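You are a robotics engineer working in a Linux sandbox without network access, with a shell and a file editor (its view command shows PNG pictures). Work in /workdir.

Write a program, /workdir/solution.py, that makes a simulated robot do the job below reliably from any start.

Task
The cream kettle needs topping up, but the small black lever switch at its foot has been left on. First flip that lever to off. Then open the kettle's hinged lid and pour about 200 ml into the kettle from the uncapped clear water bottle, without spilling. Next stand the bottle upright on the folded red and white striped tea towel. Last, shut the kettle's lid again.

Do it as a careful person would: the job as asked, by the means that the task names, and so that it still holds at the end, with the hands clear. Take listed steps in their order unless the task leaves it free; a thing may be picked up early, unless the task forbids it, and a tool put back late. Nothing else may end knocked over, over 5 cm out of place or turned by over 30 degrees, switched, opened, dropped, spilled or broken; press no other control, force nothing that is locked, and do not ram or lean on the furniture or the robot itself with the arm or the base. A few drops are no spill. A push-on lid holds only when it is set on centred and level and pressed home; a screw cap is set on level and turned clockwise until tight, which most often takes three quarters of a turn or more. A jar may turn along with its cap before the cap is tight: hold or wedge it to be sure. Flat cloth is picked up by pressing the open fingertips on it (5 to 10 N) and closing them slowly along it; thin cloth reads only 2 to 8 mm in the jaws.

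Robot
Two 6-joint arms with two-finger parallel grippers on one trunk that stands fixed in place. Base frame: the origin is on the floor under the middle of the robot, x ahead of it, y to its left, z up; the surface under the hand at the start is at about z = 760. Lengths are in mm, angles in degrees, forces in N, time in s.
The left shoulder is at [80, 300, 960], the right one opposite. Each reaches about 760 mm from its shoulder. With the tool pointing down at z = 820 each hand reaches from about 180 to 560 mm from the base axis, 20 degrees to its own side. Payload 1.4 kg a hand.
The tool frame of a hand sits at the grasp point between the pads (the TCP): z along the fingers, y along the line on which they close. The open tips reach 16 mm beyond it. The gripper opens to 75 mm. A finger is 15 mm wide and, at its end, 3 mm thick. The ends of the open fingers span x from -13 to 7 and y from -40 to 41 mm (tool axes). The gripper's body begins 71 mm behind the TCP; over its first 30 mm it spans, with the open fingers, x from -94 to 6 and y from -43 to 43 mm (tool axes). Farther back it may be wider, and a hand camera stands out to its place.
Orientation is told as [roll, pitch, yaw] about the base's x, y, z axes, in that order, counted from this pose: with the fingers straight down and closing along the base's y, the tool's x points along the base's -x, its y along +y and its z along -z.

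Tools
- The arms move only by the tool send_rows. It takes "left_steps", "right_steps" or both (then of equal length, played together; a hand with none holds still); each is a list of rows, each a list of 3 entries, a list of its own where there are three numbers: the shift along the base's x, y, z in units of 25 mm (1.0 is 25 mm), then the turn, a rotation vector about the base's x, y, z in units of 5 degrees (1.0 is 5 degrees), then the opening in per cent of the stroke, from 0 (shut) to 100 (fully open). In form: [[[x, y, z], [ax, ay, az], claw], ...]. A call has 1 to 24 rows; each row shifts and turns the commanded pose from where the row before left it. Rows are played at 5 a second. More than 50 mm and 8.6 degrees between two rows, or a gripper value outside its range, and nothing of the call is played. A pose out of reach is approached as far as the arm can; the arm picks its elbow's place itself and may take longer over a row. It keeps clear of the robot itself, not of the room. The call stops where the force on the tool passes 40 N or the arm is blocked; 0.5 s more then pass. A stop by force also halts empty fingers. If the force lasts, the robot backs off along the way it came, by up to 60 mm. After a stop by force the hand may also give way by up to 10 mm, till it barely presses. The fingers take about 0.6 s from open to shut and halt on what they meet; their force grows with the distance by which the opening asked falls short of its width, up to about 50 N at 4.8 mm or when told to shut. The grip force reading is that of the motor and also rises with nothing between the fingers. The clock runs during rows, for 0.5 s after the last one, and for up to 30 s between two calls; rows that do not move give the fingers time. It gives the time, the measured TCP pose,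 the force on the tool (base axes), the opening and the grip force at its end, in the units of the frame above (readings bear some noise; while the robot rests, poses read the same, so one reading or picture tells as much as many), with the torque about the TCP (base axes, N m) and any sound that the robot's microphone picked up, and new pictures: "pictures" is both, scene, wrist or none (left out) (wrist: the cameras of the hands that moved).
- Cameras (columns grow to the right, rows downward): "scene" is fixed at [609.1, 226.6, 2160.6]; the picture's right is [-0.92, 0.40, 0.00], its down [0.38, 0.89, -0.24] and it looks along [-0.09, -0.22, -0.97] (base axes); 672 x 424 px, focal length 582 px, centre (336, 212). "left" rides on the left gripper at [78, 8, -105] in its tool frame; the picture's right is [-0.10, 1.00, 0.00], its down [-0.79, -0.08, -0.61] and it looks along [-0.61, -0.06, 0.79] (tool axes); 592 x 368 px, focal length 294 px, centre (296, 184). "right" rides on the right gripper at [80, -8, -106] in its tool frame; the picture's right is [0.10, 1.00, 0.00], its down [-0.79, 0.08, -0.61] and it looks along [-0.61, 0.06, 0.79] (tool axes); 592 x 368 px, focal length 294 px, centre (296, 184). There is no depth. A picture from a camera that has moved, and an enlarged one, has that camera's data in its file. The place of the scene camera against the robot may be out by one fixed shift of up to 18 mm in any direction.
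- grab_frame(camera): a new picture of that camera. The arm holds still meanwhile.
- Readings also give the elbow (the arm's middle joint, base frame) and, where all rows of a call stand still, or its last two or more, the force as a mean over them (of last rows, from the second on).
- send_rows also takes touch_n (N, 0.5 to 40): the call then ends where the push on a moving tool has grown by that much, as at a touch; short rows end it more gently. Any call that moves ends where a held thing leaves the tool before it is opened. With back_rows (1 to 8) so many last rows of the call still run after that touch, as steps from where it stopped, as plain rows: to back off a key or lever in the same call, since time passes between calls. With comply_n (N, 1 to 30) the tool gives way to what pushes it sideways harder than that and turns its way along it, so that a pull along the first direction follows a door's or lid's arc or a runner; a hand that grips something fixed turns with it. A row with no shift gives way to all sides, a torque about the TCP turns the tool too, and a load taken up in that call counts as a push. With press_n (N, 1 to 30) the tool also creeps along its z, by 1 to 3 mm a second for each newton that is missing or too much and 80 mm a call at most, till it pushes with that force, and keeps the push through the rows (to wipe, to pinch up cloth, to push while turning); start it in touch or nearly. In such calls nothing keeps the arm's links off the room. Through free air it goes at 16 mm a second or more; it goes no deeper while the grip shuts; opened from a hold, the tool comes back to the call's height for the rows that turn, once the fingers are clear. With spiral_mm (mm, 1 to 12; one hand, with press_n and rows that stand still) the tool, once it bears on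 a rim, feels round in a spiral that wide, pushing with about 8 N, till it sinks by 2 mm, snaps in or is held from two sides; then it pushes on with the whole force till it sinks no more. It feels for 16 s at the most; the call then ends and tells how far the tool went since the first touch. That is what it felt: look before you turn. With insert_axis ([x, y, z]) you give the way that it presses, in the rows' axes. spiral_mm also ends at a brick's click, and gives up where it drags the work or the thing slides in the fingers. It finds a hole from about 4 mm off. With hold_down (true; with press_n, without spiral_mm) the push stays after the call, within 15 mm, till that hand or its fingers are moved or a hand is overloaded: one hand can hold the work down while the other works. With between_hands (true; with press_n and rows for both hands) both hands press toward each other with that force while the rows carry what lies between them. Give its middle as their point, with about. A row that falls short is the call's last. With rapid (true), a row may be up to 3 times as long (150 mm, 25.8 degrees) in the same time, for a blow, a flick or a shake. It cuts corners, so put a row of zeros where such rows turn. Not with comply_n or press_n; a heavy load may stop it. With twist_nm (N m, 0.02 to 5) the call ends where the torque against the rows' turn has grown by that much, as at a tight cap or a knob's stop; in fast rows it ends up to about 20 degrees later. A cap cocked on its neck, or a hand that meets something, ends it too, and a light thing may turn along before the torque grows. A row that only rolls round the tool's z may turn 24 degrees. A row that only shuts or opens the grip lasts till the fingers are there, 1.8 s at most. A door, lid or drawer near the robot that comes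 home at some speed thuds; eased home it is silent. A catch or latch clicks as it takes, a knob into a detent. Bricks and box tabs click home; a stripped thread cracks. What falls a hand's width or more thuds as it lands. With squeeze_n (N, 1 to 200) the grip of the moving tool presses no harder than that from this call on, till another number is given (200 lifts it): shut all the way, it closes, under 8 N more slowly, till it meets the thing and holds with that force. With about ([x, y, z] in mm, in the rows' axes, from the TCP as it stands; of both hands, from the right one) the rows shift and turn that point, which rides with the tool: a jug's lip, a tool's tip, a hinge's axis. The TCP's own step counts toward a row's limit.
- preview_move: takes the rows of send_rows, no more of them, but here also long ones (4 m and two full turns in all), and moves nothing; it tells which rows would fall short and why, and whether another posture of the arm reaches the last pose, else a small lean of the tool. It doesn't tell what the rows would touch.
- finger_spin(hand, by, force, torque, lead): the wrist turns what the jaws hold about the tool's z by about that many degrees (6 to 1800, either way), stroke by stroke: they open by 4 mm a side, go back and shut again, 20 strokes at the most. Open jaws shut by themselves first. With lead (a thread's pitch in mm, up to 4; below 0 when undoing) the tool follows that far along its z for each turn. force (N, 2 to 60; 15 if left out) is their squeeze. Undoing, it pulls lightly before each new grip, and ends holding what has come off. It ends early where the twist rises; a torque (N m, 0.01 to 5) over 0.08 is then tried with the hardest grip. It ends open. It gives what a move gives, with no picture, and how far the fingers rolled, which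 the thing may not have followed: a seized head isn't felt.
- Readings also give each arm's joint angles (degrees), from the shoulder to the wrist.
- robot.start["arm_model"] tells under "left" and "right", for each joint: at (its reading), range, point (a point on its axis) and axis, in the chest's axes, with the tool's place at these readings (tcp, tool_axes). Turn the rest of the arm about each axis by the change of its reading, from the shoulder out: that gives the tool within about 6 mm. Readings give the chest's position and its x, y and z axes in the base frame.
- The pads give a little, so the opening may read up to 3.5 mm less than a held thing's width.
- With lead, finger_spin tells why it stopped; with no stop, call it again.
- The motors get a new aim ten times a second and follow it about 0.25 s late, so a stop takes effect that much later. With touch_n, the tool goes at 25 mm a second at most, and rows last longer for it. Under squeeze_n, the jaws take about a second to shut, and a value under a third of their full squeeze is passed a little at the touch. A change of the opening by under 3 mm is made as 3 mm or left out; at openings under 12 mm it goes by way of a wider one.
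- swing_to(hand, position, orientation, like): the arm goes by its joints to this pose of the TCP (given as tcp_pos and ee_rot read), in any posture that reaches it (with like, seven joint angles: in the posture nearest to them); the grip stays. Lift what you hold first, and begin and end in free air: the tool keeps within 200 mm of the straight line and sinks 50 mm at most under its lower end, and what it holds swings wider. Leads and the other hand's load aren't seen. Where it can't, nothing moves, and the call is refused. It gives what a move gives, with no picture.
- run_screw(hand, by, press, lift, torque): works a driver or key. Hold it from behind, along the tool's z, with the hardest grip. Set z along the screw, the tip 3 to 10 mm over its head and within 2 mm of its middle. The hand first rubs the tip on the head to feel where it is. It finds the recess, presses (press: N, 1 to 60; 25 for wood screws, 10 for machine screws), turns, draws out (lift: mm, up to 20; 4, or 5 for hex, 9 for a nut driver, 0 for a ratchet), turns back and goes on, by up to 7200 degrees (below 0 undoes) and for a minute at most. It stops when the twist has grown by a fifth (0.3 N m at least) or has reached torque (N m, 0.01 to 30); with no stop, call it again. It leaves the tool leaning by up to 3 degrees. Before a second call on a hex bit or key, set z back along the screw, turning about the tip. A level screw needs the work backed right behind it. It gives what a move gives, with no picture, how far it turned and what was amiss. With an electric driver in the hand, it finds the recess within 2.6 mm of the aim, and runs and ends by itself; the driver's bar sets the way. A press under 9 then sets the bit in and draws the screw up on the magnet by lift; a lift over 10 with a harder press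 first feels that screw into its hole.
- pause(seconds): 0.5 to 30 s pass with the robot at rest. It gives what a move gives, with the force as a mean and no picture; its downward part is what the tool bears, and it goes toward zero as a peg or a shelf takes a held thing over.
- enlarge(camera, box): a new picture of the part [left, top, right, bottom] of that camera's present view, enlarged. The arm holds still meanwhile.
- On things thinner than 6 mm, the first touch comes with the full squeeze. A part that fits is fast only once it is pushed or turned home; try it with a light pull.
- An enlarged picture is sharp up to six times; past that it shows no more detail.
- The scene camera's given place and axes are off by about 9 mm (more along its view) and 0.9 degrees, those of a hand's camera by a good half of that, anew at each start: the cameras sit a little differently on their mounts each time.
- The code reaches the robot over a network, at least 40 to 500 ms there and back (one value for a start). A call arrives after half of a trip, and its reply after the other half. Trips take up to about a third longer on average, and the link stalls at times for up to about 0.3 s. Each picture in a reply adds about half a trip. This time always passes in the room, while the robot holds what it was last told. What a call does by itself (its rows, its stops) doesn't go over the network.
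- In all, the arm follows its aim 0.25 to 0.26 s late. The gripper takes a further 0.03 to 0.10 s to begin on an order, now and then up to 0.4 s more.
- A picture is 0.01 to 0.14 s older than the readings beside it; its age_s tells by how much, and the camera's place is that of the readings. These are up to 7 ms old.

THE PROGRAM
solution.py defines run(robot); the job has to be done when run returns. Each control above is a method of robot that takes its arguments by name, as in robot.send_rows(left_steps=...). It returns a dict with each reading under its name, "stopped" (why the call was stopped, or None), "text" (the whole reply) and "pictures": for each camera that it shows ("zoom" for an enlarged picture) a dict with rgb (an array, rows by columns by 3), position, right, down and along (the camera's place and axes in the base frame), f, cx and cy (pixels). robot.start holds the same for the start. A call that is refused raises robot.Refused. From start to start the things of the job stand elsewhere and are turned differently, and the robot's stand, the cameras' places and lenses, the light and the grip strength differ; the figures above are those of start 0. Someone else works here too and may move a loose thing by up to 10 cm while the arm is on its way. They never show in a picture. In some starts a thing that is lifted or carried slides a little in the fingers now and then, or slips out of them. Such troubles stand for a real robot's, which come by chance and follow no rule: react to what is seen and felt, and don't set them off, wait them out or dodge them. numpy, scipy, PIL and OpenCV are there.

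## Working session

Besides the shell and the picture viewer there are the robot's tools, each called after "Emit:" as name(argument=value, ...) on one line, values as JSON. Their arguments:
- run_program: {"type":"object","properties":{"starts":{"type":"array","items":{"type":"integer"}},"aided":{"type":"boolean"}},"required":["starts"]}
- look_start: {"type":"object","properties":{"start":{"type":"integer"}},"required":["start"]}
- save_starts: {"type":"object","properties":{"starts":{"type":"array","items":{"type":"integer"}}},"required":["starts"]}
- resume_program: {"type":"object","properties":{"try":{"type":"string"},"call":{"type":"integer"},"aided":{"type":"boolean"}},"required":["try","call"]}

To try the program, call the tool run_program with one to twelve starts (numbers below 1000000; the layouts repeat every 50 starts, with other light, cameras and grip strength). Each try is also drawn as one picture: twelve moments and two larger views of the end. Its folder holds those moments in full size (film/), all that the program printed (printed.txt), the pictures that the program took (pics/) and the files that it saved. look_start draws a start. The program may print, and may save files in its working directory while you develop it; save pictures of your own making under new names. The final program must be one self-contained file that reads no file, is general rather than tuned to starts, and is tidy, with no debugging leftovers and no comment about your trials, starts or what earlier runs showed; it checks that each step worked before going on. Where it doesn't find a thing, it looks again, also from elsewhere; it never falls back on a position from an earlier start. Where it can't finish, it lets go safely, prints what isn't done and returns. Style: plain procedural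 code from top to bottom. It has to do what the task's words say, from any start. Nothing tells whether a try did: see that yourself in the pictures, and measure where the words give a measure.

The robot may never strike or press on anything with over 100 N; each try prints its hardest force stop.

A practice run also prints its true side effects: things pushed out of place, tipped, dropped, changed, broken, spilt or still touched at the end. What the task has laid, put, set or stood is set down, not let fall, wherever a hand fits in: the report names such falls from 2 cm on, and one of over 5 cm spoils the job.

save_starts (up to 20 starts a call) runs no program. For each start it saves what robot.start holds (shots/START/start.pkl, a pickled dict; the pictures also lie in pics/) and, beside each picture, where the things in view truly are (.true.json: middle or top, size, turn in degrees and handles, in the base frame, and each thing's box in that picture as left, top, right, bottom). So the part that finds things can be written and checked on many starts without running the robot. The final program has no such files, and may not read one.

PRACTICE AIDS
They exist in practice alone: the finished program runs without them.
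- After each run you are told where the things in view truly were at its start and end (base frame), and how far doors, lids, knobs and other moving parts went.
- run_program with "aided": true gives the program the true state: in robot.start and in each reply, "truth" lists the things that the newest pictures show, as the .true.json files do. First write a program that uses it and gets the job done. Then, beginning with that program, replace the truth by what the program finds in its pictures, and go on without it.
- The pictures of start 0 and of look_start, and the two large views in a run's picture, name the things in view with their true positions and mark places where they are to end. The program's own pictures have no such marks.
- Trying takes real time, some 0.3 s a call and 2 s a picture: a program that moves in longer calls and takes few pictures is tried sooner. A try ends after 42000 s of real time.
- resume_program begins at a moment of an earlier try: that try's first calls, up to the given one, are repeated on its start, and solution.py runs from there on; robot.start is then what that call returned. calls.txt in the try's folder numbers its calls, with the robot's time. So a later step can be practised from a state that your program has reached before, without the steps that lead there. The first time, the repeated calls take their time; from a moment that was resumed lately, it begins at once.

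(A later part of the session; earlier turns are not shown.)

```bash
cd /workdir/dev && cat parts/e_lever.py parts/f_lid.py
```

```text
# ---------------------------------------------------------------- the lever

def hook_pose(job, style, back=0.0, height=12.0):
    """The tool with its lower fingertip under the lever's paddle, or drawn back from there."""
    askew, pitch, roll = style
    axes = pointing(LEVER_BEARING + 180 - askew, pitch, roll)
    tip = circle(114, height, LEVER_BEARING) - back * unit(axes[:, 2] * [1, 1, 0])
    return chained(job["kettle"], (tip - axes @ [-0.5, -np.sign(roll) * HOOK_GAP / 2, 16], axes))


def plan_hook(job):
    """The arm that reaches the lever best, a pose on its way, and how it holds its hand."""
    best = -np.inf, None
    for arm, style in itertools.product(job["arms"].values(),
                                        itertools.product(range(0, 61, 10), (33,), (90, -90))):
        path = [inverse(arm, hook_pose(job, style, *place)) for place in ((45, 60), (23, 12), (0, 12), (0, 35))]
        joints = min(map(leeway, path))
        if joints > 2:
            room = min(clearance(job, arm, q, HOOK_GAP, tips=False) for q in path)
            score = min(joints, 15) + joints / 20 + min(room, 8) * 2 - abs(style[0] - 20) / 4
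            best = max(best, (score, (arm, hook_pose(job, style, 45, 60), style)), key=lambda entry: entry[0])
    if best[1] is None:
        raise Unfinished("the lever is out of reach")
    return best[1]


def lever_angle(job, arm):
    """How far the lever is pressed down, as this hand sees it."""
    paddle = np.array(list(itertools.product((26, 53), (-11.5, 11.5), (-2, 2))))
    view = look_closely(job, arm, placed(job["kettle"], circle(110, 32, LEVER_BEARING)), 45)
    base = circle(91, np.array([[0], [33]]), np.arange(0, 360, 10)).reshape(-1, 3)
    return angle_shown(job, view, lambda angle: [(LEVER_PIVOT + paddle @ ry(angle).T) @ rz(LEVER_BEARING).T],
                       np.arange(-4, LEVER_ON + 5), base)


def pinch_lever(job, arm, style):
    """Squeeze the paddle between slanted fingertips: that turns it up without tipping the light kettle."""
    set_fingers(job, arm, HOOK_GAP)
    travel(job, arm, solved(arm, [hook_pose(job, style, 45, 60)])[0])
    if reach(job, arm, hook_pose(job, style, 27, 24), 15, 2):
        for back in (23, 0):
            glide(job, arm, hook_pose(job, style, back), 8, push=NO_PUSH)
        if length(tool_now(arm)[0] - hook_pose(job, style)[0]) < 7:
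            glide(job, arm, hook_pose(job, style), 10, push=2 * UP)
            job["clicked"] = False
            for force in (8, 22, 30, 40, 50, 200):
                if not job["clicked"]:
                    set_fingers(job, arm, 0, squeeze_n=force)
            glide(job, arm, hook_pose(job, style, 0, 20), 30, push=NO_PUSH)
            set_fingers(job, arm, HOOK_GAP, squeeze_n=200)
        glide(job, arm, hook_pose(job, style, 30, 28))
    glide(job, arm, hook_pose(job, style, 45, 60))
    set_fingers(job, arm, STROKE)


def switch_off(job):
    for _ in range(3):
        arm, style = face_kettle(job, plan_hook)
        pinch_lever(job, arm, style)
        park(job, arm)
        sides = LEVER_BEARING - 75, LEVER_BEARING + 75
        if examine(job, circle(125, np.array([22, 42]), LEVER_BEARING), sides, lever_angle) < LEVER_ON / 2:
            return
    raise Unfinished("the lever stays on")


# ---------------------------------------------------------------- the lid

# Ways to hold the shut lid: the point held, the tool's axes, the TCP's offset, the least width, a cost
SIDE_GRIPS = [dict(point=KNOB, axes=pointing(heading, pitch), offset=np.array([low, 0, 6]), width=15,
                   cost=abs(abs(heading) - 78) / 4 + (6 - low) / 2)
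              for heading in np.r_[-110:-59:5, 60:111:5] for pitch, low in ((3, 6), (-1, 5), (-4, 3))]
FRONT_GRIPS = [dict(point=KNOB, axes=pointing(heading, -5), offset=np.array([1, 0, -4]), width=15,
                    cost=abs(heading - 180) / 4) for heading in range(150, 211, 5)]
EDGE_GRIPS = [dict(point=circle(53, 216, -0.85 * heading), axes=pointing(heading, pitch, 90 * np.sign(heading)),
                   offset=np.zeros(3), width=2, cost=abs(abs(heading) - 90) / 4 + pitch / 2)
              for heading in np.r_[-110:-79:5, 80:111:5] for pitch in (0, 4)]
LOWERING_GRIPS = [dict(grip, point=grip["point"] - 4 * UP, gap=60) for grip in EDGE_GRIPS]


def on_lid(job, grip, angle, lead=0.0, back=0.0, up=0.0):
    """The tool holding the lid at an angle, turned ahead of it by lead; or drawn back from there."""
    axes = ry(-lead) @ grip["axes"]
    place = grip["point"] + up * UP + axes @ (grip["offset"] - [0, 0, back])
    return chained(job["kettle"], chained(lid_frame(angle), (place, axes)))


def plan_lid(job, arms, *ways):
    """Each way is a choice of grips and an angle to swing to; the first that can be followed is taken.

    Returns the best arm for it, a pose before the lid, and the grip with that angle.
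    """
    for grips, goal in ways:
        stages = [(job["lid"], 55), *((angle, 0) for angle in np.linspace(job["lid"], goal, 5)), (goal, 55)]
        best = -np.inf, None
        for arm, grip in itertools.product(arms, grips):
            poses = [on_lid(job, grip, angle, back=back) for angle, back in stages]
            path = [inverse(arm, pose) for pose in poses]
            joints = min(map(leeway, path))
            if joints > -2:
                room = min(clearance(dict(job, lid=angle), arm, q, KNOB_GAP, tips=False)
                           for q, (angle, _) in zip(path, stages))
                spare = min(distance_to_bottle(job, *arm_points(arm, q, KNOB_GAP)).min() for q in path)
                score = min(joints, 12) + joints / 20 + 2 * min(room, 8) + min(spare, 30) / 1.5 - grip["cost"]
                if spare > 12 and score > best[0]:
                    best = score, (arm, poses[0], (grip, goal))
        if best[1] is not None:
            return best[1]
    raise Unfinished("the lid is out of reach")


def lid_angle(job, arm):
    """How far the lid is open, as this hand sees it."""
    around = np.arange(0, 360, 10)
    disc = np.vstack([circle(61, 213, around), circle(58, 218, around), circle(35, 224, around)])
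    disc[:, 0] = np.minimum(disc[:, 0], 48)
    knob = KNOB + np.vstack([circle(r, z, around) for r, z in ((6, -12), (12.5, -1), (12.5, 4), (7, 8.5))])
    view = look_closely(job, arm, placed(job["kettle"], [0, 0, 250]), 100)
    angles = np.arange(0, LID_OPEN + 5, 4)
    return angle_shown(job, view, lambda angle: [placed(lid_frame(angle), part) for part in (disc, knob)],
                       angles, circle(60, RIM, around))


def lid_stands_open(job):
    """Look at the lid. It rests only shut, on its catch or nearly upright."""
    marks = [placed(lid_frame(angle), KNOB + [x, 0, 0]) for angle in (0, LID_OPEN) for x in (-30, 20)]
    upright = examine(job, marks, (-90, 90), lid_angle) > LID_OPEN / 2
    job["lid"] = max(job["lid"], LID_OPEN - 7) if upright else min(job["lid"], LID_AJAR)
    return upright


def grip_lid(job, arm, grip):
    """Go to the lid with the fingers half open and shut them. Returns whether they hold it."""
    set_fingers(job, arm, grip.get("gap", KNOB_GAP))
    travel(job, arm, solved(arm, [on_lid(job, grip, job["lid"], back=55, up=8)])[0])
    return (reach(job, arm, on_lid(job, grip, job["lid"], back=35, up=6), tolerance=2.5)
            and close_on_lid(job, arm, grip))


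def close_on_lid(job, arm, grip):
    if reach(job, arm, on_lid(job, grip, job["lid"]), 8):
        set_fingers(job, arm, 0, squeeze_n=200)
    return holds_lid(arm, grip)


def holds_lid(arm, grip):
    return grip["width"] < arm["gap"] < 28


def leave_lid(job, arm, grip):
    set_fingers(job, arm, KNOB_GAP)
    glide(job, arm, on_lid(job, grip, job["lid"], back=5, up=5), 8)
    glide(job, arm, on_lid(job, grip, job["lid"], back=55, up=8))
    set_fingers(job, arm, STROKE)
    park(job, arm)


def lid_held_at(job, arm, grip):
    """The lid's angle that the hand's place stands for, and how far the hand is off its arc."""
    now = within(job["kettle"], placed(tool_now(arm), -grip["offset"]))[::2] - HINGE[::2]
    shut = (grip["point"] - HINGE)[::2]
    return bearing(now) - bearing(shut), length(now) - length(shut)


def swing_lid(job, arm, grip, goal):
    """Take the lid round its hinge, at first only a little. Returns whether it came along."""
    for stop in sorted({min(job["lid"] + 21, goal), goal}):
        path = [on_lid(job, grip, angle) for angle in np.linspace(job["lid"], stop, 12)[1:]]
        follow(job, arm, solved(arm, path), 8, push=NO_PUSH)
        job["lid"] = np.clip(lid_held_at(job, arm, grip)[0], 0, LID_OPEN)
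        if job["lid"] < stop - 11:
            return False
    return True


def undo_catch(job, arm, grip):
    """Twist and lift the knob ever harder, leaning against the kettle's tipping, until the lid jumps up.

    The twist turns the knob in the fingers, so they let go of it afterwards.
    """
    before, angles = np.array(lid_held_at(job, arm, grip)), [0.0]
    ramps = (0, 16, 28, 28), (0.3, 1.9, 2, 3.5), (1.2, 2.4, 3.3, 9)
    for step in range(1, 15):
        twist, lean, lift = (np.interp(step, (0, 4, 7, 14), ramp) for ramp in ramps)
        glide(job, arm, on_lid(job, grip, 0, twist), 8, push=job["kettle"][1] @ [lean, 0, lift])
        angle, astray = lid_held_at(job, arm, grip) - before
        angles.append(angle)
        undone = angle + np.diff(angles).max() > 11
        if arm["gap"] < 15 or astray < -15 or (undone and astray > -3):
            break
    glide(job, arm, tool_now(arm), 8, push=NO_PUSH)
    set_fingers(job, arm, KNOB_GAP)
    job["lid"] = LID_AJAR * undone
    return undone


def grip_lower(job, arm, grip):
    """Let the open fingers down onto the shut lid to feel its height, and take the knob again there."""
    glide(job, arm, on_lid(job, grip, 0), 8)
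    glide(job, arm, on_lid(job, grip, 0, up=-11), 5, push=NO_PUSH)
    sunk = on_lid(job, grip, 0)[0][2] - tool_now(arm)[0][2]
    job["kettle"] = shifted(job["kettle"], min(3 - sunk, 0) * UP)
    set_fingers(job, arm, 0)
    glide(job, arm, on_lid(job, grip, 0), 5, push=NO_PUSH)
    return holds_lid(arm, grip)


def hand_lid_over(job):
    """Where the knob's arc leads out of reach, one hand raises the lid a little and the other takes its edge."""
    helper, (knob, _) = face_kettle(job, lambda job: plan_lid(job, job["arms"].values(), (FRONT_GRIPS, LID_RAISED)))
    if not (grip_lid(job, helper, knob) and swing_lid(job, helper, knob, LID_RAISED)):
        return leave_lid(job, helper, knob)
    taker, pose, (edge, _) = plan_lid(job, [other_arm(job, helper)], (EDGE_GRIPS, LID_OPEN))
    sight_kettle(job, taker, inverse(taker, pose))
    held = grip_lid(job, taker, edge)
    leave_lid(job, helper, knob)
    if held:
        swing_lid(job, taker, edge, LID_OPEN + 1)
    leave_lid(job, taker, edge)


def open_lid(job):
    ways = (SIDE_GRIPS, LID_OPEN), (SIDE_GRIPS, LID_LOW)
    for _ in range(6):
        arm, (grip, goal) = face_kettle(job, lambda job: plan_lid(job, job["arms"].values(), *ways))
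        held = grip_lid(job, arm, grip)
        undone = held and undo_catch(job, arm, grip)
        if held and not undone:
            undone = grip_lower(job, arm, grip) and undo_catch(job, arm, grip)
        if undone and goal == LID_OPEN and close_on_lid(job, arm, grip):
            swing_lid(job, arm, grip, LID_OPEN + 1)
        leave_lid(job, arm, grip)
        if undone and goal == LID_LOW:
            hand_lid_over(job)
        if lid_stands_open(job):
            return
    raise Unfinished("the lid does not stay open")


def press_home(job, arm, grip):
    """Push the knob down ever harder, at last with a twist as well, until the catch clicks."""
    pose = on_lid(job, grip, 0)
    for force, twist in ((3, 0), (6, 0), (10, 0), (14, 0), (15, 6), (17, 12), (18, 20), (25, 24)):
        if not job["clicked"] and arm["gap"] > grip["width"]:
            pose = on_lid(job, grip, 0, -twist)
            glide(job, arm, pose, push=-force * UP)
    glide(job, arm, pose, push=NO_PUSH)


def shut_lid(job):
    """Lower the lid by its knob, or by its edge until the knob is in reach, and press it home."""
    ways = [(SIDE_GRIPS, 1)] + [(LOWERING_GRIPS, LID_LOW + more) for more in (0, 8, 16, 28)]
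    job["clicked"] = False
    lid_stands_open(job)
    for _ in range(5):
        arm, (grip, goal) = face_kettle(job, lambda job: plan_lid(job, job["arms"].values(), *ways))
        if grip_lid(job, arm, grip):
            swing_lid(job, arm, grip, goal)
            if goal < LID_LOW:
                press_home(job, arm, grip)
        leave_lid(job, arm, grip)
        if not lid_stands_open(job) and job["clicked"]:
            return
    raise Unfinished("the lid does not latch")
```

```bash
cd /workdir/dev && cat parts/g_carry.py
```

```text
# ---------------------------------------------------------------- planning for the bottle

def grip_of(pitch, height):
    """The bottle's pose in the hand that takes it from the side."""
    axes = pointing(0, pitch)
    return inverted((height * UP + (13 - 0.45 * pitch) * axes[:, 2], axes))


def holding(bottle, hold):
    """The tool pose that gives the held bottle this pose."""
    return chained(bottle, inverted(hold))


def standing(foot, heading, back=0.0, up=0.0):
    return foot + circle(-back, up, heading), rz(heading)


def pouring(job, way, tilt):
    """The bottle's pose at a tilt, with its lip over the kettle from 45 degrees on."""
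    heading, spin, high = way
    lip = placed(job["kettle"], [4, 0, RIM]) + circle(-24 - 2.3 * max(45 - tilt, 0), high + 0.9 * (85 - tilt), heading)
    axes = rz(heading) @ ry(tilt)
    return lip - axes @ LIP, axes @ rz(spin)


def rate(job, arm, hold, bottles, gap, floor=-np.inf):
    """How easily the bottle is held at these poses, by the joints' leeway and the room; 0 will not do."""
    path = []
    for bottle in bottles:
        path.append(inverse(arm, holding(bottle, hold)))
        if leeway(path[-1]) < max(3, floor):
            return -1.0
    room = min(clearance(job, dict(arm, hold=hold), q, gap) for q in path)
    return min(min(map(leeway, path)), 1.5 * (room - 6), 20)


def worth(rating, cost):
    """A cost lowers a rating, but never rules out what will do."""
    return max(rating - cost, rating / 20)


def best_side(job, arm, hold, foot):
    """The rating and heading of the best way to reach a bottle that stands at foot."""
    offsets = (0, 0), (0, 45), (BOTTLE_NEAR, 15)
    ratings = [(rate(job, arm, hold, [standing(foot, heading, *offset) for offset in offsets], STROKE), heading)
               for heading in range(-180, 180, 3)]
    return max(ratings, key=lambda entry: entry[0] - abs(wrapped(entry[1] - bearing(foot - arm["root"]))) / 30
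               - 99 * (entry[0] <= 0))


def best_pour(job, arm, hold):
    """The rating of the best way to pour, and its heading, the bottle's spin and the lip's height."""
    best = -1.0, None
    spout = bearing(job["kettle"][1][:, 0])
    for high, spin, heading in itertools.product((35, 47, 60, 75), (90, 105, 75, 120, 60), range(70, 291, 11)):
        cost = (high - 35) / 5 + abs(spin - 90) / 10
        for way in ((spout + heading, spin, high), (spout + heading, -spin, high)):
            if 20 - cost > best[0]:
                bottles = [pouring(job, way, tilt) for tilt in (93, 0, 75, 60, 45, 22)]
                rating = rate(dict(job, lid=LID_OPEN), arm, hold, bottles, 64, best[0] + cost)
                if rating > 0:
                    best = max(best, (worth(rating, cost), way), key=lambda entry: entry[0])
    return best


def best_foot(job, arm, hold):
    """The place nearest the towel's middle where this arm can stand the bottle: its rating and itself."""
    for shift in (0, 15, -15, 30, -30, 40, 46, 52):
        foot = job["towel"] + circle(shift, 0, bearing(job["towel"] - arm["root"]))
        rating = best_side(job, arm, hold, foot)[0]
        if rating > 2:
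            break
    return rating / (1 + abs(shift) / 15), foot


def rated_grips(job):
    """The ways to take the bottle to the towel, the best first: ratings, costs, arms and grips."""
    found = []
    for (pitch, height, cost), arm in itertools.product(GRIPS, job["arms"].values()):
        hold = grip_of(pitch, height)
        rating = best_side(job, arm, hold, job["bottle"])[0]
        if rating > 0:
            found.append((min(rating, best_foot(job, arm, hold)[0]), cost, arm, hold))
    return sorted((entry for entry in found if entry[0] > 0), key=lambda entry: -worth(*entry[:2]))


def plan_bottle(job):
    """The arm that serves best to take, pour and set down; its pose before the pour; its grip and way to pour."""
    best = 0.0, None
    for rating, cost, arm, hold in rated_grips(job):
        if worth(rating, cost) > best[0]:
            ease, way = best_pour(job, arm, hold)
            if way is not None and worth(min(rating, ease + 5), cost) > best[0]:
                best = worth(min(rating, ease + 5), cost), (arm, holding(pouring(job, way, 0), hold), (hold, way))
    if best[1] is None:
        raise Unfinished("neither arm can take the bottle, pour from it and reach the towel")
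    return best[1]


# ---------------------------------------------------------------- handling the bottle

def bottle_now(arm):
    return chained(tool_now(arm), arm["hold"])


def carry(job, arm, goal):
    """Take the bottle upright to a pose, swinging it round the shoulder, if need be farther in or higher up."""
    def polar(pose):
        offset = pose[0] - arm["root"]
        return np.array([length(offset[:2]), bearing(offset), offset[2],
                         wrapped(bearing(pose[1][:, 0]) - bearing(offset))])

    start, end = polar(bottle_now(arm)), polar(goal)
    detours = [np.array([-inward, 0, upward, 0]) for inward in (0, 50, 100, 150, -50) for upward in (0, 60, 140)]
    for first, last in sorted(itertools.product(detours, repeat=2), key=lambda pair: length(pair).sum()):
        stops = start, start + first, end + last, end
        places = np.vstack([np.linspace(a, b, 2 + int(length((b - a) * [1, 7, 1, 2]) / 20))
                            for a, b in zip(stops, stops[1:]) if any(a != b)])
        path = [inverse(arm, holding((arm["root"] + circle(out, z, swing), rz(swing + turn)), arm["hold"]))
                for out, swing, z, turn in places]
        if min(map(leeway, path)) > 0:
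            least = min(20, *(clearance(job, arm, q, arm["gap"]) - 4 for q in (path[0], path[-1])))
            if all(clearance(job, arm, q, arm["gap"]) > least for q in path):
                follow(job, arm, path[1:], 20)
                return check_hold(job, arm)
    raise Unfinished("no clear way for the bottle")


def check_hold(job, arm):
    """Make sure that the bottle is still in the hand, and see where it sits there."""
    if arm["lost"]:
        foot = bottle_now(arm)[0]
        job["bottle"] = np.r_[foot[:2], level_at(job, foot)]
        arm.update(hold=None, load=0.0)
        set_fingers(job, arm, STROKE, squeeze_n=200)
        raise Slipped("the bottle slipped out of the hand")
    pose, shown = fit_bottle(look(job, arm), chained(tool_now(arm), arm["grip"]), [5, 2, 10, 0.7, 1.2, 0],
                             squash=(1, (arm["gap"] + 2) / 64, 1))
    if shown[1] > 0.2 and shown[2] > 0.22:
        arm["hold"] = chained(inverted(tool_now(arm)), pose)


def sight_bottle(job, arm, doubt):
    """Refresh the standing bottle's place from the hand before it. Returns whether it is where it was."""
    pose, shown = fit_bottle(look(job, arm), (job["bottle"], np.eye(3)), [doubt, doubt, min(doubt, 8), 0.5, 0.5, 0])
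    there = shown[1] > 0.2 and shown[2] > 0.15 and length((pose[0] - job["bottle"])[:2]) < 2 * doubt
    if there:
        job["bottle"] = pose[0]
    return there


def take_bottle(job, arm, hold):
    """Grip the bottle from the side and lift it; put it back if it slides. Returns whether it is in the hand."""
    heading = best_side(job, arm, hold, job["bottle"])[1]
    near = holding(standing(job["bottle"], heading, BOTTLE_NEAR, 15), hold)
    posture = solved(arm, [near])[0]
    lookouts = like_first(viewpoints(job, arm, job["bottle"] + 150 * UP, 220, 450, 1000), posture)
    feet = (spot_bottle(job, arm, view) for view in tour(job, arm, lookouts, 4))
    if length(next((foot for foot in feet if foot is not None), job["bottle"] + 99)[:2] - job["bottle"][:2]) > 25:
        return False
    travel(job, arm, posture)
    if all(sight_bottle(job, arm, doubt) and reach(job, arm, holding(standing(job["bottle"], heading, back), hold))
           for back, doubt in ((62, 12), (30, 5), (0, 4))):
        for force in BOTTLE_SQUEEZES:
            set_fingers(job, arm, 0, squeeze_n=force)
        if BOTTLE_GAPS[0] < arm["gap"] < BOTTLE_GAPS[1]:
            arm.update(hold=hold, grip=hold, load=0.48, lost=False)
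            reach(job, arm, holding(standing(job["bottle"], heading, 0, 45), hold), 8, 4)
            if not arm["lost"]:
                check_hold(job, arm)
                if length(arm["hold"][0] - hold[0]) > 18:
                    set_down(job, arm, job["bottle"])
                return arm["hold"] is not None
    arm.update(hold=None, load=0.0)
    set_fingers(job, arm, STROKE, squeeze_n=200)
    glide(job, arm, near)
    return False


def weigh(job, arm):
    """The load in grams, from how far the soft arm hangs below its command when rocked out of its friction."""
    confirm_aim(job, arm)
    middle = inverse(arm["told"], arm["aim"])
    rock = np.array([0, 2.2, -2.0, 1.5, 0, 0])
    ends, hang = (0, *(1, -1) * 4, 0), []
    for start, end in zip(ends, ends[1:]):
        shares = [*np.linspace(start, end, 7)[1:], end, end]
        send(job, arm, [forward(arm["told"], middle + share * rock) for share in shares])
        hang.append(arm["aim"][0][2] - forward(arm["told"], arm["read"])[0][2])
    q = arm["read"]
    per_gram = (forward(arm, q + give_to_load(arm, q, 0.1))[0][2] - forward(arm, q)[0][2]) / 100
    return np.mean(hang[:-1]) / per_gram


def tip(job, arm, way, tilts, speed, load=None):
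    path = solved(arm, [holding(pouring(job, way, tilt), arm["hold"]) for tilt in tilts])
    return follow(job, arm, path, speed, load=load)


def pour_once(job, arm, way, water, amount):
    """Tilt the bottle as far as its shape asks for, and raise it again.

    All the flow falls within one call, so the network's delay adds nothing to it.
    """
    brink = np.interp(water, HELD_BACK, AT_TILT) - 3
    tilt = np.interp(water - amount - STILL_RUNNING, HELD_BACK, AT_TILT)
    tilts = np.r_[brink + (tilt - brink) * np.sin(np.radians(np.arange(6, 91, 6))), [tilt] * 7, tilt - 2, tilt - 6]
    if not tip(job, arm, way, np.arange(3, 56, 4), 20):
        reach(job, arm, holding(pouring(job, way, 55), arm["hold"]), tolerance=3)
        if not tip(job, arm, way, np.linspace(55, brink, 7)[1:], 15):
            tip(job, arm, way, tilts, None, arm["load"] - amount / 1000)
    tilt = np.degrees(np.arccos(bottle_now(arm)[1][2, 2]))
    tip(job, arm, way, np.linspace(tilt, 0, 20)[1:], 30)


def weigh_empty(job, arm, pose):
    """What the empty hand seems to weigh, as near above a pose as there is room."""
    postures = [inverse(arm, shifted(pose, up * UP)) for up in (0, 50, 100, 150)]
    next(tour(job, arm, [q for q in postures if leeway(q) > 6 and clearance(job, arm, q) > 45], 1), None)
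    return weigh(job, arm)


def pour(job, arm, way, tare):
    """Pour, weigh the bottle, and add what is missing."""
    for attempt in range(4):
        reach(job, arm, holding(pouring(job, way, 0), arm["hold"]), tolerance=3)
        mass = weigh(job, arm) - tare
        check_hold(job, arm)
        job["poured"] = job.setdefault("full", mass) - mass
        missing, water = WANTED - job["poured"], mass - BOTTLE_MASS
        if missing < 18 or water < 30 or attempt == 3:
            break
        arm["sag"] = arm["sag"] + give_to_load(arm, arm["read"], arm["load"] - mass / 1000)
        arm["load"] = mass / 1000
        fell_short = min(0.5 * missing - 11, 27) if attempt else 0
        pour_once(job, arm, way, water, missing + fell_short)
    if abs(missing) > 40:
        print("About %.0f ml went into the kettle instead of %.0f." % (job["poured"], WANTED))


def bring_to_kettle(job, arm, way):
    """Carry the bottle to the kettle and see with the other hand that the kettle is still there."""
    for _ in range(3):
        if way is None:
            break
        carry(job, arm, pouring(job, way, 0))
        middle = placed(job["kettle"], [0, 0, 110])
        pose = observe(job, middle, [middle], lambda job, _, view: spot_kettle(job, view, 0.3),
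                       lambda sight: abs(length(sight) - 420) / 10 + abs(elevation(sight) - 20) / 2, 300, 700)
        if pose is None or length(pose[0] - job["kettle"][0]) < 20:
            return way
        job["kettle"] = pose
        way = best_pour(job, arm, arm["hold"])[1]
    raise Unfinished("the kettle has been moved out of reach")


def fill_kettle(job):
    for _ in range(6):
        arm, (hold, way) = face_kettle(job, plan_bottle)
        tare = weigh_empty(job, arm, holding(pouring(job, way, 0), hold))
        with suppress(Slipped):
            if take_bottle(job, arm, hold):
                return pour(job, arm, bring_to_kettle(job, arm, way), tare)
        park(job, arm)
    raise Unfinished("the bottle could not be taken")


def set_down(job, arm, foot):
    """Lower the bottle until the place bears it, let go and draw back."""
    heading = best_side(job, arm, arm["hold"], foot)[1]
    carry(job, arm, standing(foot, heading, 0, 40))
    reach(job, arm, holding(standing(foot, heading, 0, 10), arm["hold"]), tolerance=2.5)
    glide(job, arm, holding(standing(foot, heading, 0, -3), arm["hold"]), 4, push=NO_PUSH)
    glide(job, arm, holding(standing(foot, heading, 0, -3), arm["hold"]), 6, push=NO_PUSH, load=0.0)
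    hold, job["bottle"] = arm["hold"], bottle_now(arm)[0]
    glide(job, arm, tool_now(arm), 6, push=NO_PUSH)
    arm["hold"] = None
    set_fingers(job, arm, STROKE, squeeze_n=200)
    for back, up in ((35, 3), (BOTTLE_NEAR, 15)):
        glide(job, arm, holding(standing(job["bottle"], heading, back, up), hold), 8)


def stand_bottle(job):
    """Set the bottle down on the towel, and take it again with the handier arm if it stands off the middle."""
    arm = next(arm for arm in job["arms"].values() if arm["hold"] is not None)
    hold = arm["grip"]
    find(job, "towel")
    for _ in range(4):
        with suppress(Slipped):
            if arm["hold"] is not None or take_bottle(job, arm, hold):
                set_down(job, arm, best_foot(job, arm, arm["hold"])[1])
        standing_there = sight_bottle(job, arm, 10)
        park(job, arm)
        if not standing_there:
            find(job, "bottle")
        find(job, "towel")
        off_middle = length((job["bottle"] - job["towel"])[:2])
        ways = rated_grips(job) if off_middle > 28 else []
        if not ways:
            break
        _, _, arm, hold = ways[0]
    if off_middle > 50:
        raise Unfinished("the bottle does not stand on the towel")
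```

```bash
cd /workdir/dev && cat parts/c_see.py parts/c_things.py
```

```text
# ---------------------------------------------------------------- pictures

def camera_at(arm, tool):
    return chained(tool, (arm["mount"][0], arm["mount"][1] @ turn_by(arm["skew"])))


def pixels(view, camera, points):
    p = within(camera, points)
    return view["centre"] + view["f"] * p[..., :2] / np.maximum(p[..., 2:], 1.0)


def sample(image, uv):
    """Interpolated values at pixel places of any shape."""
    flat = np.clip(uv, -9, 2000).astype(np.float32).reshape(-1, 2) - 0.5
    grid = np.vstack([flat, np.zeros((1024 - len(flat) % 1024, 2), np.float32)]).reshape(-1, 1024, 2)
    found = cv2.remap(image, grid, None, cv2.INTER_LINEAR, borderMode=cv2.BORDER_REPLICATE)
    return found.reshape(grid.size // 2, -1)[:len(flat)].reshape(uv.shape[:-1] + image.shape[2:])


def soft(x):
    return (1 / (1 + np.exp(-np.clip(x, -30, 30)))).astype(np.float32)


def finger_outline(side, gap):
    shape = np.array([(6, 0, 16), (-7, 0, 16), (-21, 0, 2), (-50, 0, -30), (-70, 0, -58), (6, 30, -66),
                      (6, 19, -36), (6, 9.5, -14), (6, 6.3, -1), (6, 3.2, 15)])
    return (shape + [0, gap / 2, 0]) * [1, side, 1]


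def free_of_hand(arm, view):
    """1 where the picture shows the room, 0 on the hand itself and along the picture's border."""
    wide = arm["gap"] / 2 + 30
    body = [(6, -wide, -59), (6, wide, -59), (-94, wide + 30, -100), (-94, -wide - 30, -100)]
    mask = np.ones(view["rgb"].shape[:2], np.uint8)
    for part in (finger_outline(1, arm["gap"]), finger_outline(-1, arm["gap"]), body):
        corners = np.round(pixels(view, arm["mount"], part)).astype(np.int32)
        cv2.fillConvexPoly(mask, cv2.convexHull(corners), 0)
    free = (cv2.distanceTransform(mask, cv2.DIST_L2, 3) > view["f"] / 50).astype(np.float32)
    free[:2] = free[-2:] = free[:, :2] = free[:, -2:] = 0
    return free


def new_view(arm, picture):
    """A picture with the joint readings that go with it and its maps of dark and cream."""
    rgb = picture["rgb"].astype(np.float32)
    view = dict(rgb=rgb, f=picture["f"], centre=np.array([picture["cx"], picture["cy"]], float),
                read=arm["read"] + arm["slack"], camera=camera_at(arm, tool_now(arm)))
    view["free"] = free_of_hand(arm, view)
    smooth = np.log(cv2.GaussianBlur(rgb, (0, 0), 1.0) + 8)
    light = cv2.GaussianBlur(rgb.mean(2), (0, 0), 0.6)
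    bright = np.percentile(light, 85)
    tones = smooth[..., :2] - smooth[..., 1:]
    if arm["tint"] is None:
        arm["tint"] = np.median(tones[light > bright], axis=0)
    view["red"], view["yellow"] = np.moveaxis(tones - arm["tint"], 2, 0)
    view["light"] = light / bright
    view["dark"] = soft((0.42 - view["light"]) / 0.04)
    view["cream"] = (soft((view["yellow"] - 0.03) / 0.012) * soft((0.17 - view["yellow"]) / 0.015)
                     * (1 - view["dark"]))
    return view


def look(job, arm):
    view = new_view(arm, job["robot"].grab_frame(camera=arm["hand"])["pictures"][arm["hand"]])
    if arm["gap"] > STROKE - 1:
        arm["brightest"] = np.maximum(arm["brightest"], view["rgb"].max(2))
        arm["lens"] = dict(f=view["f"], centre=view["centre"], free=cv2.blur(view["free"], (25, 25)))
    return view


def look_closely(job, arm, point, radius):
    """An enlarged picture of the ball about a point."""
    camera = camera_at(arm, tool_now(arm))
    size = 2 * arm["lens"]["centre"]
    half = arm["lens"]["f"] * radius / within(camera, point)[2]
    half = np.clip(half, size[1] / 12, size[1] / 2) * size / size[1]
    middle = np.clip(pixels(arm["lens"], camera, point), half, size - half)
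    box = [int(x) for x in np.r_[middle - half, middle + half]]
    return new_view(arm, job["robot"].enlarge(camera=arm["hand"], box=box)["pictures"]["zoom"])


def measure_mount(arm):
    """Place the camera on the hand by where it sees the open fingertips."""
    lens, tips, seen = arm["lens"], [], []
    for side in (-1, 1):
        tips.append([6, side * (STROKE / 2 + 2), 16])
        expected = pixels(lens, arm["mount"], tips[-1])
        outline = pixels(lens, arm["mount"], finger_outline(side, STROKE)) - expected + [14, 9]
        pattern = np.full((36 * 8, 28 * 8), 255, np.uint8)
        cv2.fillPoly(pattern, [np.round(outline * 8 - 0.5).astype(np.int32)], 0)
        pattern = cv2.resize(pattern, (28, 36), interpolation=cv2.INTER_AREA).astype(np.float32)
        left, top = np.round(expected - [54, 41]).astype(int)
        window = arm["brightest"][top:top + 100, left:left + 108].astype(np.float32)
        window = np.minimum(window, np.float32(2.6 * np.percentile(window, 8) + 10))
        match = cv2.matchTemplate(window, cv2.GaussianBlur(pattern, (0, 0), 0.7), cv2.TM_CCOEFF_NORMED)
        row, column = np.add(np.unravel_index(match[1:-1, 1:-1].argmax(), match[1:-1, 1:-1].shape), 1)
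        if match[row, column] < 0.8:
            return
        peak = [0.5 * (a - c) / min(a - 2 * b + c, -1e-6)
                for a, b, c in (match[row, column - 1:column + 2], match[row - 1:row + 2, column])]
        seen.append(np.add([left + column + 14, top + row + 9], peak))
    axes = arm["mount"][1]
    place = least_squares(lambda p: (pixels(lens, (p, axes), tips) - seen).ravel(), arm["mount"][0]).x
    arm["mount"] = place, axes


def pose_seeing(arm, eye, target, roll=0.0):
    """The tool pose with the camera at eye and the target in the clear part of its picture."""
    sight = target - eye
    axes = pointing(bearing(sight), -elevation(sight), roll) @ ry(27)
    return eye - axes @ arm["mount"][0], axes


# ---------------------------------------------------------------- finding the kettle

def kettle_radius(height):
    return 78.6 - 0.1053 * (height - 32.4)


def kettle_outline(eye):
    """Edge points seen from eye, their tangents, the way out of the cream or the base, their kinds.

    Kinds: 0 cream to dark, 1 cream to anything, 2 dark to anything.
    """
    parts = []

    def add(radius, height, angles, upright, outward, kind, facing, wanted=True):
        points = circle(radius, height, angles)
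        out = unit(points * [1, 1, 0])
        around, rising = np.cross(UP, out), UP - 0.1053 * out
        normal = outward * (around if upright else UP)
        if upright and kind == 1:
            normal = out
        shown = wanted & (((out + 0.1 * UP) * unit(eye - points)).sum(1) > facing)
        parts.append(np.c_[points, rising if upright else around, normal + 0 * points,
                           np.full(len(points), kind)][shown])

    a = np.arange(0, 360, 4.0)
    off_handle, off_lever = abs(a - 180), abs(a - LEVER_BEARING)
    add(78.6, 32.4, a, False, -1, 0, 0.25, (off_handle > 25) & (off_lever > 9))
    add(60.1, 208, a, False, 1, 1, 0.25, (off_handle > 25) & (off_handle < 125))
    add(89.5, 0.5, a, False, -1, 2, 0.2, (off_handle > 25) & (off_lever > 22))
    z = np.arange(42, 186, 6.0)
    half = np.degrees(np.arccos(np.clip(kettle_radius(eye[2]) / length(eye[:2]), -1, 1)))
    for angle in (bearing(eye) - half, bearing(eye) + half):
        add(kettle_radius(z), z, angle, True, 1, 1, -1, abs(angle % 360 - 180) > 22)
    z = np.arange(56, 150, 7.0)
    add(kettle_radius(z), z, 67.9 + (z - 100) / 1000, True, 1, 0, 0.35)
    add(kettle_radius(z), z, 87.9 - (z - 100) / 1000, True, -1, 0, 0.35)
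    add(kettle_radius(49.8), 49.8, np.linspace(72, 84, 4), False, 1, 0, 0.35)
    add(kettle_radius(159.9), 159.9, np.linspace(72, 84, 4), False, -1, 0, 0.35)
    table = np.vstack(parts)
    return table[:, :3], table[:, 3:6], table[:, 6:9], table[:, 9]


def kettle_edges(view, camera, reach):
    """Match the outline to edges within reach pixels; camera is in the kettle's frame."""
    points, tangents, outward, kinds = kettle_outline(camera[0])
    uv = pixels(view, camera, points)
    along = unit(pixels(view, camera, points + tangents) - uv)
    across = np.c_[-along[:, 1], along[:, 0]]
    across *= np.sign(((pixels(view, camera, points + outward) - uv) * across).sum(1))[:, None]
    steps = np.arange(-reach - 6, reach + 6.1, 0.5)
    grid = (uv[:, None, None] + steps[:, None, None] * across[:, None, None]
            + np.array([[-1.2], [0], [1.2]]) * along[:, None, None])
    cream, dark, colour = (sample(view[name], grid).mean(2) for name in ("cream", "dark", "rgb"))
    inner = np.arange(12, len(steps) - 12)

    def mean(profile, first, last):
        total = np.cumsum(profile, 1)
        return (total[:, inner + last] - total[:, inner + first - 1]) / (last - first + 1)

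    cream_ends = mean(cream, -8, -1) - mean(cream, 1, 8)
    dark_begins = mean(dark, 1, 4) - mean(dark, -8, -1) + 0.3
    score = np.choose(kinds.astype(int)[:, None],
                      [np.minimum(cream_ends, dark_begins), cream_ends, mean(dark, -8, -1) - mean(dark, 1, 8)])
    best = np.argmax(score - 0.25 * (steps[inner] / reach) ** 2, 1)[:, None]
    rows = np.arange(len(points))[:, None]
    strip = colour[rows, inner[best] + np.arange(-8, 9)]
    slope = length(strip[:, 2:] - strip[:, :-2])
    near = np.argmax((slope * np.exp(-np.arange(-7, 8) ** 2 / 32))[:, 2:-2], 1)[:, None] + np.arange(5)
    weight = np.maximum(slope[rows, near] - 0.5 * slope[rows, near].max(1, keepdims=True), 1e-9)
    offset = steps[inner[best]][:, 0] + 0.5 * np.average(near - 7, axis=1, weights=weight)
    hits = uv + offset[:, None] * across
    good = (score[rows, best][:, 0] > 0.4) & (sample(view["free"], hits) > 0.5)
    return (points[good], hits[good], across[good]), (sample(view["free"], uv) > 0.5).sum()


def edge_errors(view, camera, edges):
    points, hits, across = edges
    return ((pixels(view, camera, points) - hits) * across).sum(1)


def robust(errors, scale):
    return np.sign(errors) * np.sqrt(np.log1p((errors / scale) ** 2))


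def fit_kettle(view, guess, tilt, height):
    """The kettle's pose that fits the picture, or None; tilt and height say how free those are."""
    def pose(x):
        return guess[0] + x[:3], turn_by(x[3:]) @ guess[1]

    def camera(x):
        return chained(inverted(pose(x)), view["camera"])

    def residuals(x):
        return np.r_[robust(edge_errors(view, camera(x), edges), max(0.5, reach / 5)),
                     x / [30, 30, height, tilt, tilt, 4]]

    x = np.zeros(6)
    for reach in (20, 12, 8, 4, 3):
        edges, shown = kettle_edges(view, camera(x), reach)
        if len(edges[0]) < 20:
            return None
        x = least_squares(residuals, x, max_nfev=15).x
    close = abs(edge_errors(view, camera(x), edges)) < 1
    view["edges"] = tuple(part[close] for part in edges)
    view["share"] = close.sum() / max(shown, 1)
    return pose(x) if close.sum() >= 40 and view["share"] > 0.6 else None


def search_kettle(view, tilt):
    """The best place and heading for a cream cone on a black base anywhere on the table."""
    marks = np.array([(kettle_radius(z), a, z, 0) for z in (42, 80, 120, 160, 198)
                      for a in (-62, -35, -12, 12, 35, 62)]
                     + [(r, a, z, 1) for r, z in ((89, 12), (80, 27)) for a in range(-60, 61, 24)]
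                     + [(35, -80, 220, 1), (35, 80, 220, 1), (45, 0, 218, 1), (0, 0, 223, 1)]
                     + [(kettle_radius(z) + 13, a, z, 2) for z in (55, 90, 125, 160) for a in (-85, 85)])
    maps = cv2.GaussianBlur(np.dstack([view["cream"], view["dark"], view["free"]]), (0, 0), 1.5)
    eye = view["camera"][0]

    def best_of(feet, rolls):
        angles = marks[:, 1] + bearing((eye - feet).T)[:, None]
        points = feet[:, None] + circle(marks[:, 0], marks[:, 2], angles)
        found = []
        for roll in rolls:
            cream, dark, free = np.moveaxis(sample(maps, pixels(view, (eye, view["camera"][1] @ rz(roll)),
                                                                points)), 2, 0)
            score = sum((value * free)[:, marks[:, 3] == kind].mean(1) for kind, value in
                        enumerate([cream - 0.4, 0.8 * (dark - 0.4), 0.6 * (0.3 - cream)]))
            found.append((score.max(), roll, feet[score.argmax()]))
        return max(found, key=lambda entry: entry[0])

    def lattice(*axes):
        return np.stack(np.meshgrid(*axes), -1).reshape(-1, 3).astype(float)

    heights = TABLE + 8 * tilt * np.array([-1, -0.5, 0, 0.5, 1])
    _, roll, foot = best_of(lattice(np.arange(280, 900, 16), np.arange(-650, 651, 16), heights), (-tilt, 0, tilt))
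    near = np.arange(-18, 19, 6)
    _, roll, foot = best_of(foot + lattice(near, near, near), roll + tilt * np.array([-0.5, 0, 0.5]))
    camera = eye, view["camera"][1] @ rz(roll)

    z = np.arange(58, 156, 12.0)
    marks = np.array([(kettle_radius(h), a, h, 1) for h in z for a in (72, 79, 86)]
                     + [(kettle_radius(h) + 3, 180, h, 1) for h in (50, 55, 60, 190, 195, 200)]
                     + [(80, LEVER_BEARING, 36, 1), (84, LEVER_BEARING, 38, 1)]
                     + [(kettle_radius(h), a, h, -1.3) for h in z for a in (61, 97)])
    headings = np.arange(0, 360, 3.0)
    points = circle(marks[:, 0], marks[:, 2], marks[:, 1] + headings[:, None])
    facing = np.clip(4 * ((unit(points * [1, 1, 0]) + 0.1 * UP) * unit(eye - foot - points)).sum(2) - 0.8, 0, 1)
    uv = pixels(view, camera, foot + points)
    score = (1 - sample(view["cream"], uv) - 0.2 * (marks[:, 3] > 0)) * sample(view["free"], uv) * facing
    pose = foot, rz(headings[(score @ marks[:, 3]).argmax()])
    return chained(view["camera"], chained(inverted(camera), pose))


def silhouette(job, view, points):
    """1 inside the outline of a convex part of the kettle."""
    corners = np.round(16 * pixels(view, view["camera"], placed(job["kettle"], points)) - 8).astype(np.int32)
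    return cv2.fillConvexPoly(np.zeros(view["dark"].shape, np.uint8), cv2.convexHull(corners), 1, shift=4)


def angle_shown(job, view, parts_at, angles, behind):
    """The angle at which a black moving thing best covers what is dark, away from what lies behind it.

    None if the picture does not show enough of both ends of its way.
    """
    shapes = np.array([np.max([silhouette(job, view, part) for part in parts_at(angle)], 0) for angle in angles])
    shapes *= 1 - silhouette(job, view, behind)
    if min((shape * view["free"]).sum() / (shape.sum() + 1) for shape in shapes[[0, -1]]) < 0.6:
        return None
    return angles[(shapes * (view["dark"] - 0.5) * view["free"]).sum((1, 2)).argmax()]


def calibrate(job, arm):
    """Fit the joints' misreadings and the kettle's place to those of the arm's pictures that agree.

    Whatever the joints misread, the TCP's place is read nearly right where the arm starts from.
    """
    usual, spread = np.array([(0, 0.5), (0, 0.8), (0, 0.8), (0, 2.5), (0, 2.5), (0, 4),
                              (0, 0.01), (0.04, 0.06), (0.04, 0.08), (0.25, 0.2), (0.25, 0.2), (0, 0.1),
                              (0, 0.4), (0, 0.4), (0, 0.4), (0, 1.5), (0, 1), (0, 2.5), (0, 2), (0, 2), (0, 2)]).T
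    told, views = arm["told"], arm["views"]
    weights = [weight_torques(arm, view["read"]) for view in views]

    def errors(x):
        job["kettle"] = arm["kettle"] = np.array([x[0], x[1], TABLE + x[2]]), rz(x[3])
        offsets, flex, skew, longer, aside = np.split(usual + spread * x[4:], [6, 12, 15, 18])
        arm.update(offsets=offsets, flex=flex, skew=skew, tcp=told["tcp"] + longer)
        astray = forward(told, arm["home"] + misreading(arm, arm["home"]))[0] - forward(told, arm["home"])[0]
        arm["root"] = told["root"] - astray + aside
        cameras = [camera_at(arm, forward(arm, view["read"] + offsets + flex * weight))
                   for view, weight in zip(views, weights)]
        return [edge_errors(view, chained(inverted(job["kettle"]), camera), view["edges"])
                for view, camera in zip(views, cameras)]

    start = np.r_[job["kettle"][0][:2], 0, bearing(job["kettle"][1][:, 0]), np.zeros(len(spread))]
    x = least_squares(lambda x: np.r_[np.concatenate(errors(x)) / 3, x[2] / 1.5, x[4:]], start, x_scale="jac").x
    misfits = [np.sqrt(np.mean(e ** 2)) for e in errors(x)]
    if max(misfits) > 2.2 and len(views) > 3:
        del views[int(np.argmax(misfits))]
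        calibrate(job, arm)


# ---------------------------------------------------------------- finding the bottle and the towel

def bottle_marks(eye, blur):
    """Pairs of points on and beside the neck ring, the label's stripes and its sides, and their kinds."""
    around = bearing(eye) + np.linspace(-1, 1, 13) * 62
    half = np.degrees(np.arccos(min(32 / length(eye[:2]), 1)))
    sides = bearing(eye) + np.array([-half, half])
    pairs = []

    def add(kind, on, beside):
        pairs.append(np.c_[on.reshape(-1, 3), beside.reshape(-1, 3), np.full(on.size // 3, kind)])

    add(0, circle(16, RING, around), circle(16, RING + 2 + 2 * blur, around))
    add(0, circle(16.5 - blur, RING, np.repeat(sides, 3)), circle(17 + 2 * blur, RING, np.repeat(sides, 3)))
    add(1, circle(32, 61.6 + min(blur, 2.4), around), circle(32, 61.6 - 1.5 * blur, around))
    add(1, circle(32 - blur, 64, np.repeat(sides, 3)), circle(32 + blur, 64, np.repeat(sides, 3)))
    add(2, circle(32, 111, around), circle(32, np.resize([110 - 1.5 * blur, 114 + blur], 13), around))
    heights = np.linspace(70, 106, 6)[:, None]
    add(3, circle(32 - blur, heights, sides), circle(32 + blur, heights, sides))
    table = np.vstack(pairs)
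    return table[:, :3], table[:, 3:6], table[:, 6]


def bottle_evidence(view, places, turns, blur, play):
    """How well each of the four kinds of marks shows, for many poses of the bottle; and how much is in sight.

    The label's thin upper stripe counts as met within play pixels. Blue beyond its lower edge counts against it.
    """
    on, beside, kinds = bottle_marks(within((places[0], turns[0]), view["camera"][0]), blur)
    blue = np.clip(-view["yellow"] / 0.6, 0, 1).astype(np.float32)
    maps = np.dstack([np.clip((view["yellow"] - 0.25) / 0.5, 0, 1), blue, view["light"], view["free"],
                      cv2.dilate(blue, np.ones((2 * play + 1, 2 * play + 1)))])
    a, b = (sample(maps, pixels(view, view["camera"], places[:, None] + points @ turns.transpose(0, 2, 1)))
            for points in (on, beside))
    step = np.choose(kinds.astype(int), [a[..., 0] - b[..., 0],
                                         a[..., 1] - np.maximum(b[..., 1], 2.5 * b[..., 1] - 0.6),
                                         np.minimum(2 * (a[..., 4] - b[..., 1]), 0.6),
                                         np.minimum(4 * abs(a[..., 2] - b[..., 2]), 1)])
    free = a[..., 3] * b[..., 3]
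    return [np.stack([x[:, kinds == kind].mean(1) for kind in range(4)], 1) for x in (step * free, free)]


def fit_bottle(view, guess, spread, squash=(1, 1, 1)):
    """The bottle's pose near a guess, and how well its marks show.

    spread is for shift and turn in the bottle's frame; squash is what a grip does to its sizes.
    """
    draw, spread, found = np.random.default_rng(0), np.array(spread), []
    pixel = length(guess[0] + 120 * UP - view["camera"][0]) / view["f"]
    for width in (0.4, 1, 1):
        middle, scatter = np.zeros(6), width ** 2 * np.eye(6)
        for count, blur, play in ((3000, 5, 3), (1000, 4, 2), (600, 3, 1.3), (400, 2, 0.8), (300, 1.5, 0.4),
                                  (300, 1.5, 0), (200, 1.5, 0)):
            x = np.vstack([middle, draw.multivariate_normal(middle, scatter, count)])
            turns = guess[1] @ Rotation.from_rotvec(np.radians(x[:, 3:] * spread[3:])).as_matrix()
            places = placed(guess, x[:, :3] * spread[:3] + 90 * UP) - 90 * turns[:, :, 2]
            shown, free = bottle_evidence(view, places, turns * squash, np.clip(blur * pixel, 1, 3.5),
                                          round(play / pixel))
            cost = 0.01 * (x ** 2).sum(1) - shown @ [1, 1, 1, 0.25]
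            best, *close = np.argsort(cost)[:24]
            middle, scatter = x[best], 1.4 * np.cov(x[close].T) + 0.1 * scatter
        found.append((cost[best], (places[best], turns[best]), shown[best] / np.maximum(free[best], 0.5)))
    return min(found, key=lambda entry: entry[0])[1:]


def ray_to_level(view, uv, height):
    eye, axes = view["camera"]
    ray = axes @ np.r_[(uv - view["centre"]) / view["f"], 1]
    return eye + ray * (height - eye[2]) / ray[2]


def level_at(job, place):
    """The height of what a bottle stands on there."""
    on_towel = job["towel"] is not None and length(place[:2] - job["towel"][:2]) < 80
    return TABLE + TOWEL_TOP * on_towel


def spot_bottle(job, arm, view):
    """The foot of a standing bottle that shows its yellow neck ring and, enlarged, its label; or None.

    A ring alone leaves a hint.
    """
    gold = ((view["yellow"] > 0.33) & (view["red"] > -0.05) & (view["free"] > 0)).astype(np.uint8)
    likely = []
    for left, top, wide, high, _ in cv2.connectedComponentsWithStats(cv2.dilate(gold, np.ones((3, 3))))[2][1:]:
        middle = np.array([left + wide / 2, top + high / 2])
        level = level_at(job, ray_to_level(view, middle, TABLE + TOWEL_TOP + RING))
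        neck = ray_to_level(view, middle, level + RING)
        size = max(wide, high) * within(view["camera"], neck)[2] / view["f"]
        if 15 < size < 55 and 60 < neck[0] < 850 and abs(neck[1]) < 750:
            guess = neck - RING * UP, rz(bearing(neck - view["camera"][0]))
            likely.append((*fit_bottle(view, guess, [20, 6, 3, 0.5, 0.5, 0]), level))
            job["hints"].append(neck[:2])
    for pose, shown, level in sorted(likely, key=lambda entry: -entry[1][:3].sum())[:2]:
        if shown[0] > 0.1:
            close = look_closely(job, arm, pose[0] + 130 * UP, 100)
            pose, shown = fit_bottle(close, pose, [15, 4, 3, 0.5, 0.5, 0])
            if shown[0] > 0.35 and shown[1] + shown[2] > 0.3 and min(shown[2:]) > 0.15:
                return np.r_[pose[0][:2], level]
    return None


def spot_towel(job, arm, view):
    """The middle of the top of the red and white towel, or None. A part of it leaves a hint."""
    cell, corner = 3.0, np.array([60, -600])
    x, y = np.meshgrid(np.arange(230), np.arange(420))
    grid = np.dstack([corner + cell * np.dstack([x, y]), np.full(x.shape, TABLE + TOWEL_TOP / 2)])
    uv = pixels(view, view["camera"], grid)
    red = (sample(view["red"], uv) > 0.5) & (sample(view["yellow"], uv) < 0.2) & (sample(view["free"], uv) > 0.5)
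    red = cv2.medianBlur(red.astype(np.uint8), 3)
    count, labels = cv2.connectedComponents(cv2.dilate(red, np.ones((13, 13))))
    for label in range(1, count):
        cells = np.argwhere((labels == label) & (red > 0))[:, ::-1].astype(np.float32)
        middle, sides, _ = cv2.minAreaRect(cells)
        if 90 < cell * max(sides) < 200 and 0.2 < len(cells) / (np.prod(sides) + 1) < 0.85:
            place = corner + cell * np.array(middle)
            if cell * min(sides) > 118 and cell * max(sides) > 148:
                return np.r_[place, TABLE + TOWEL_TOP]
            job["hints"].append(place)
    return None
```

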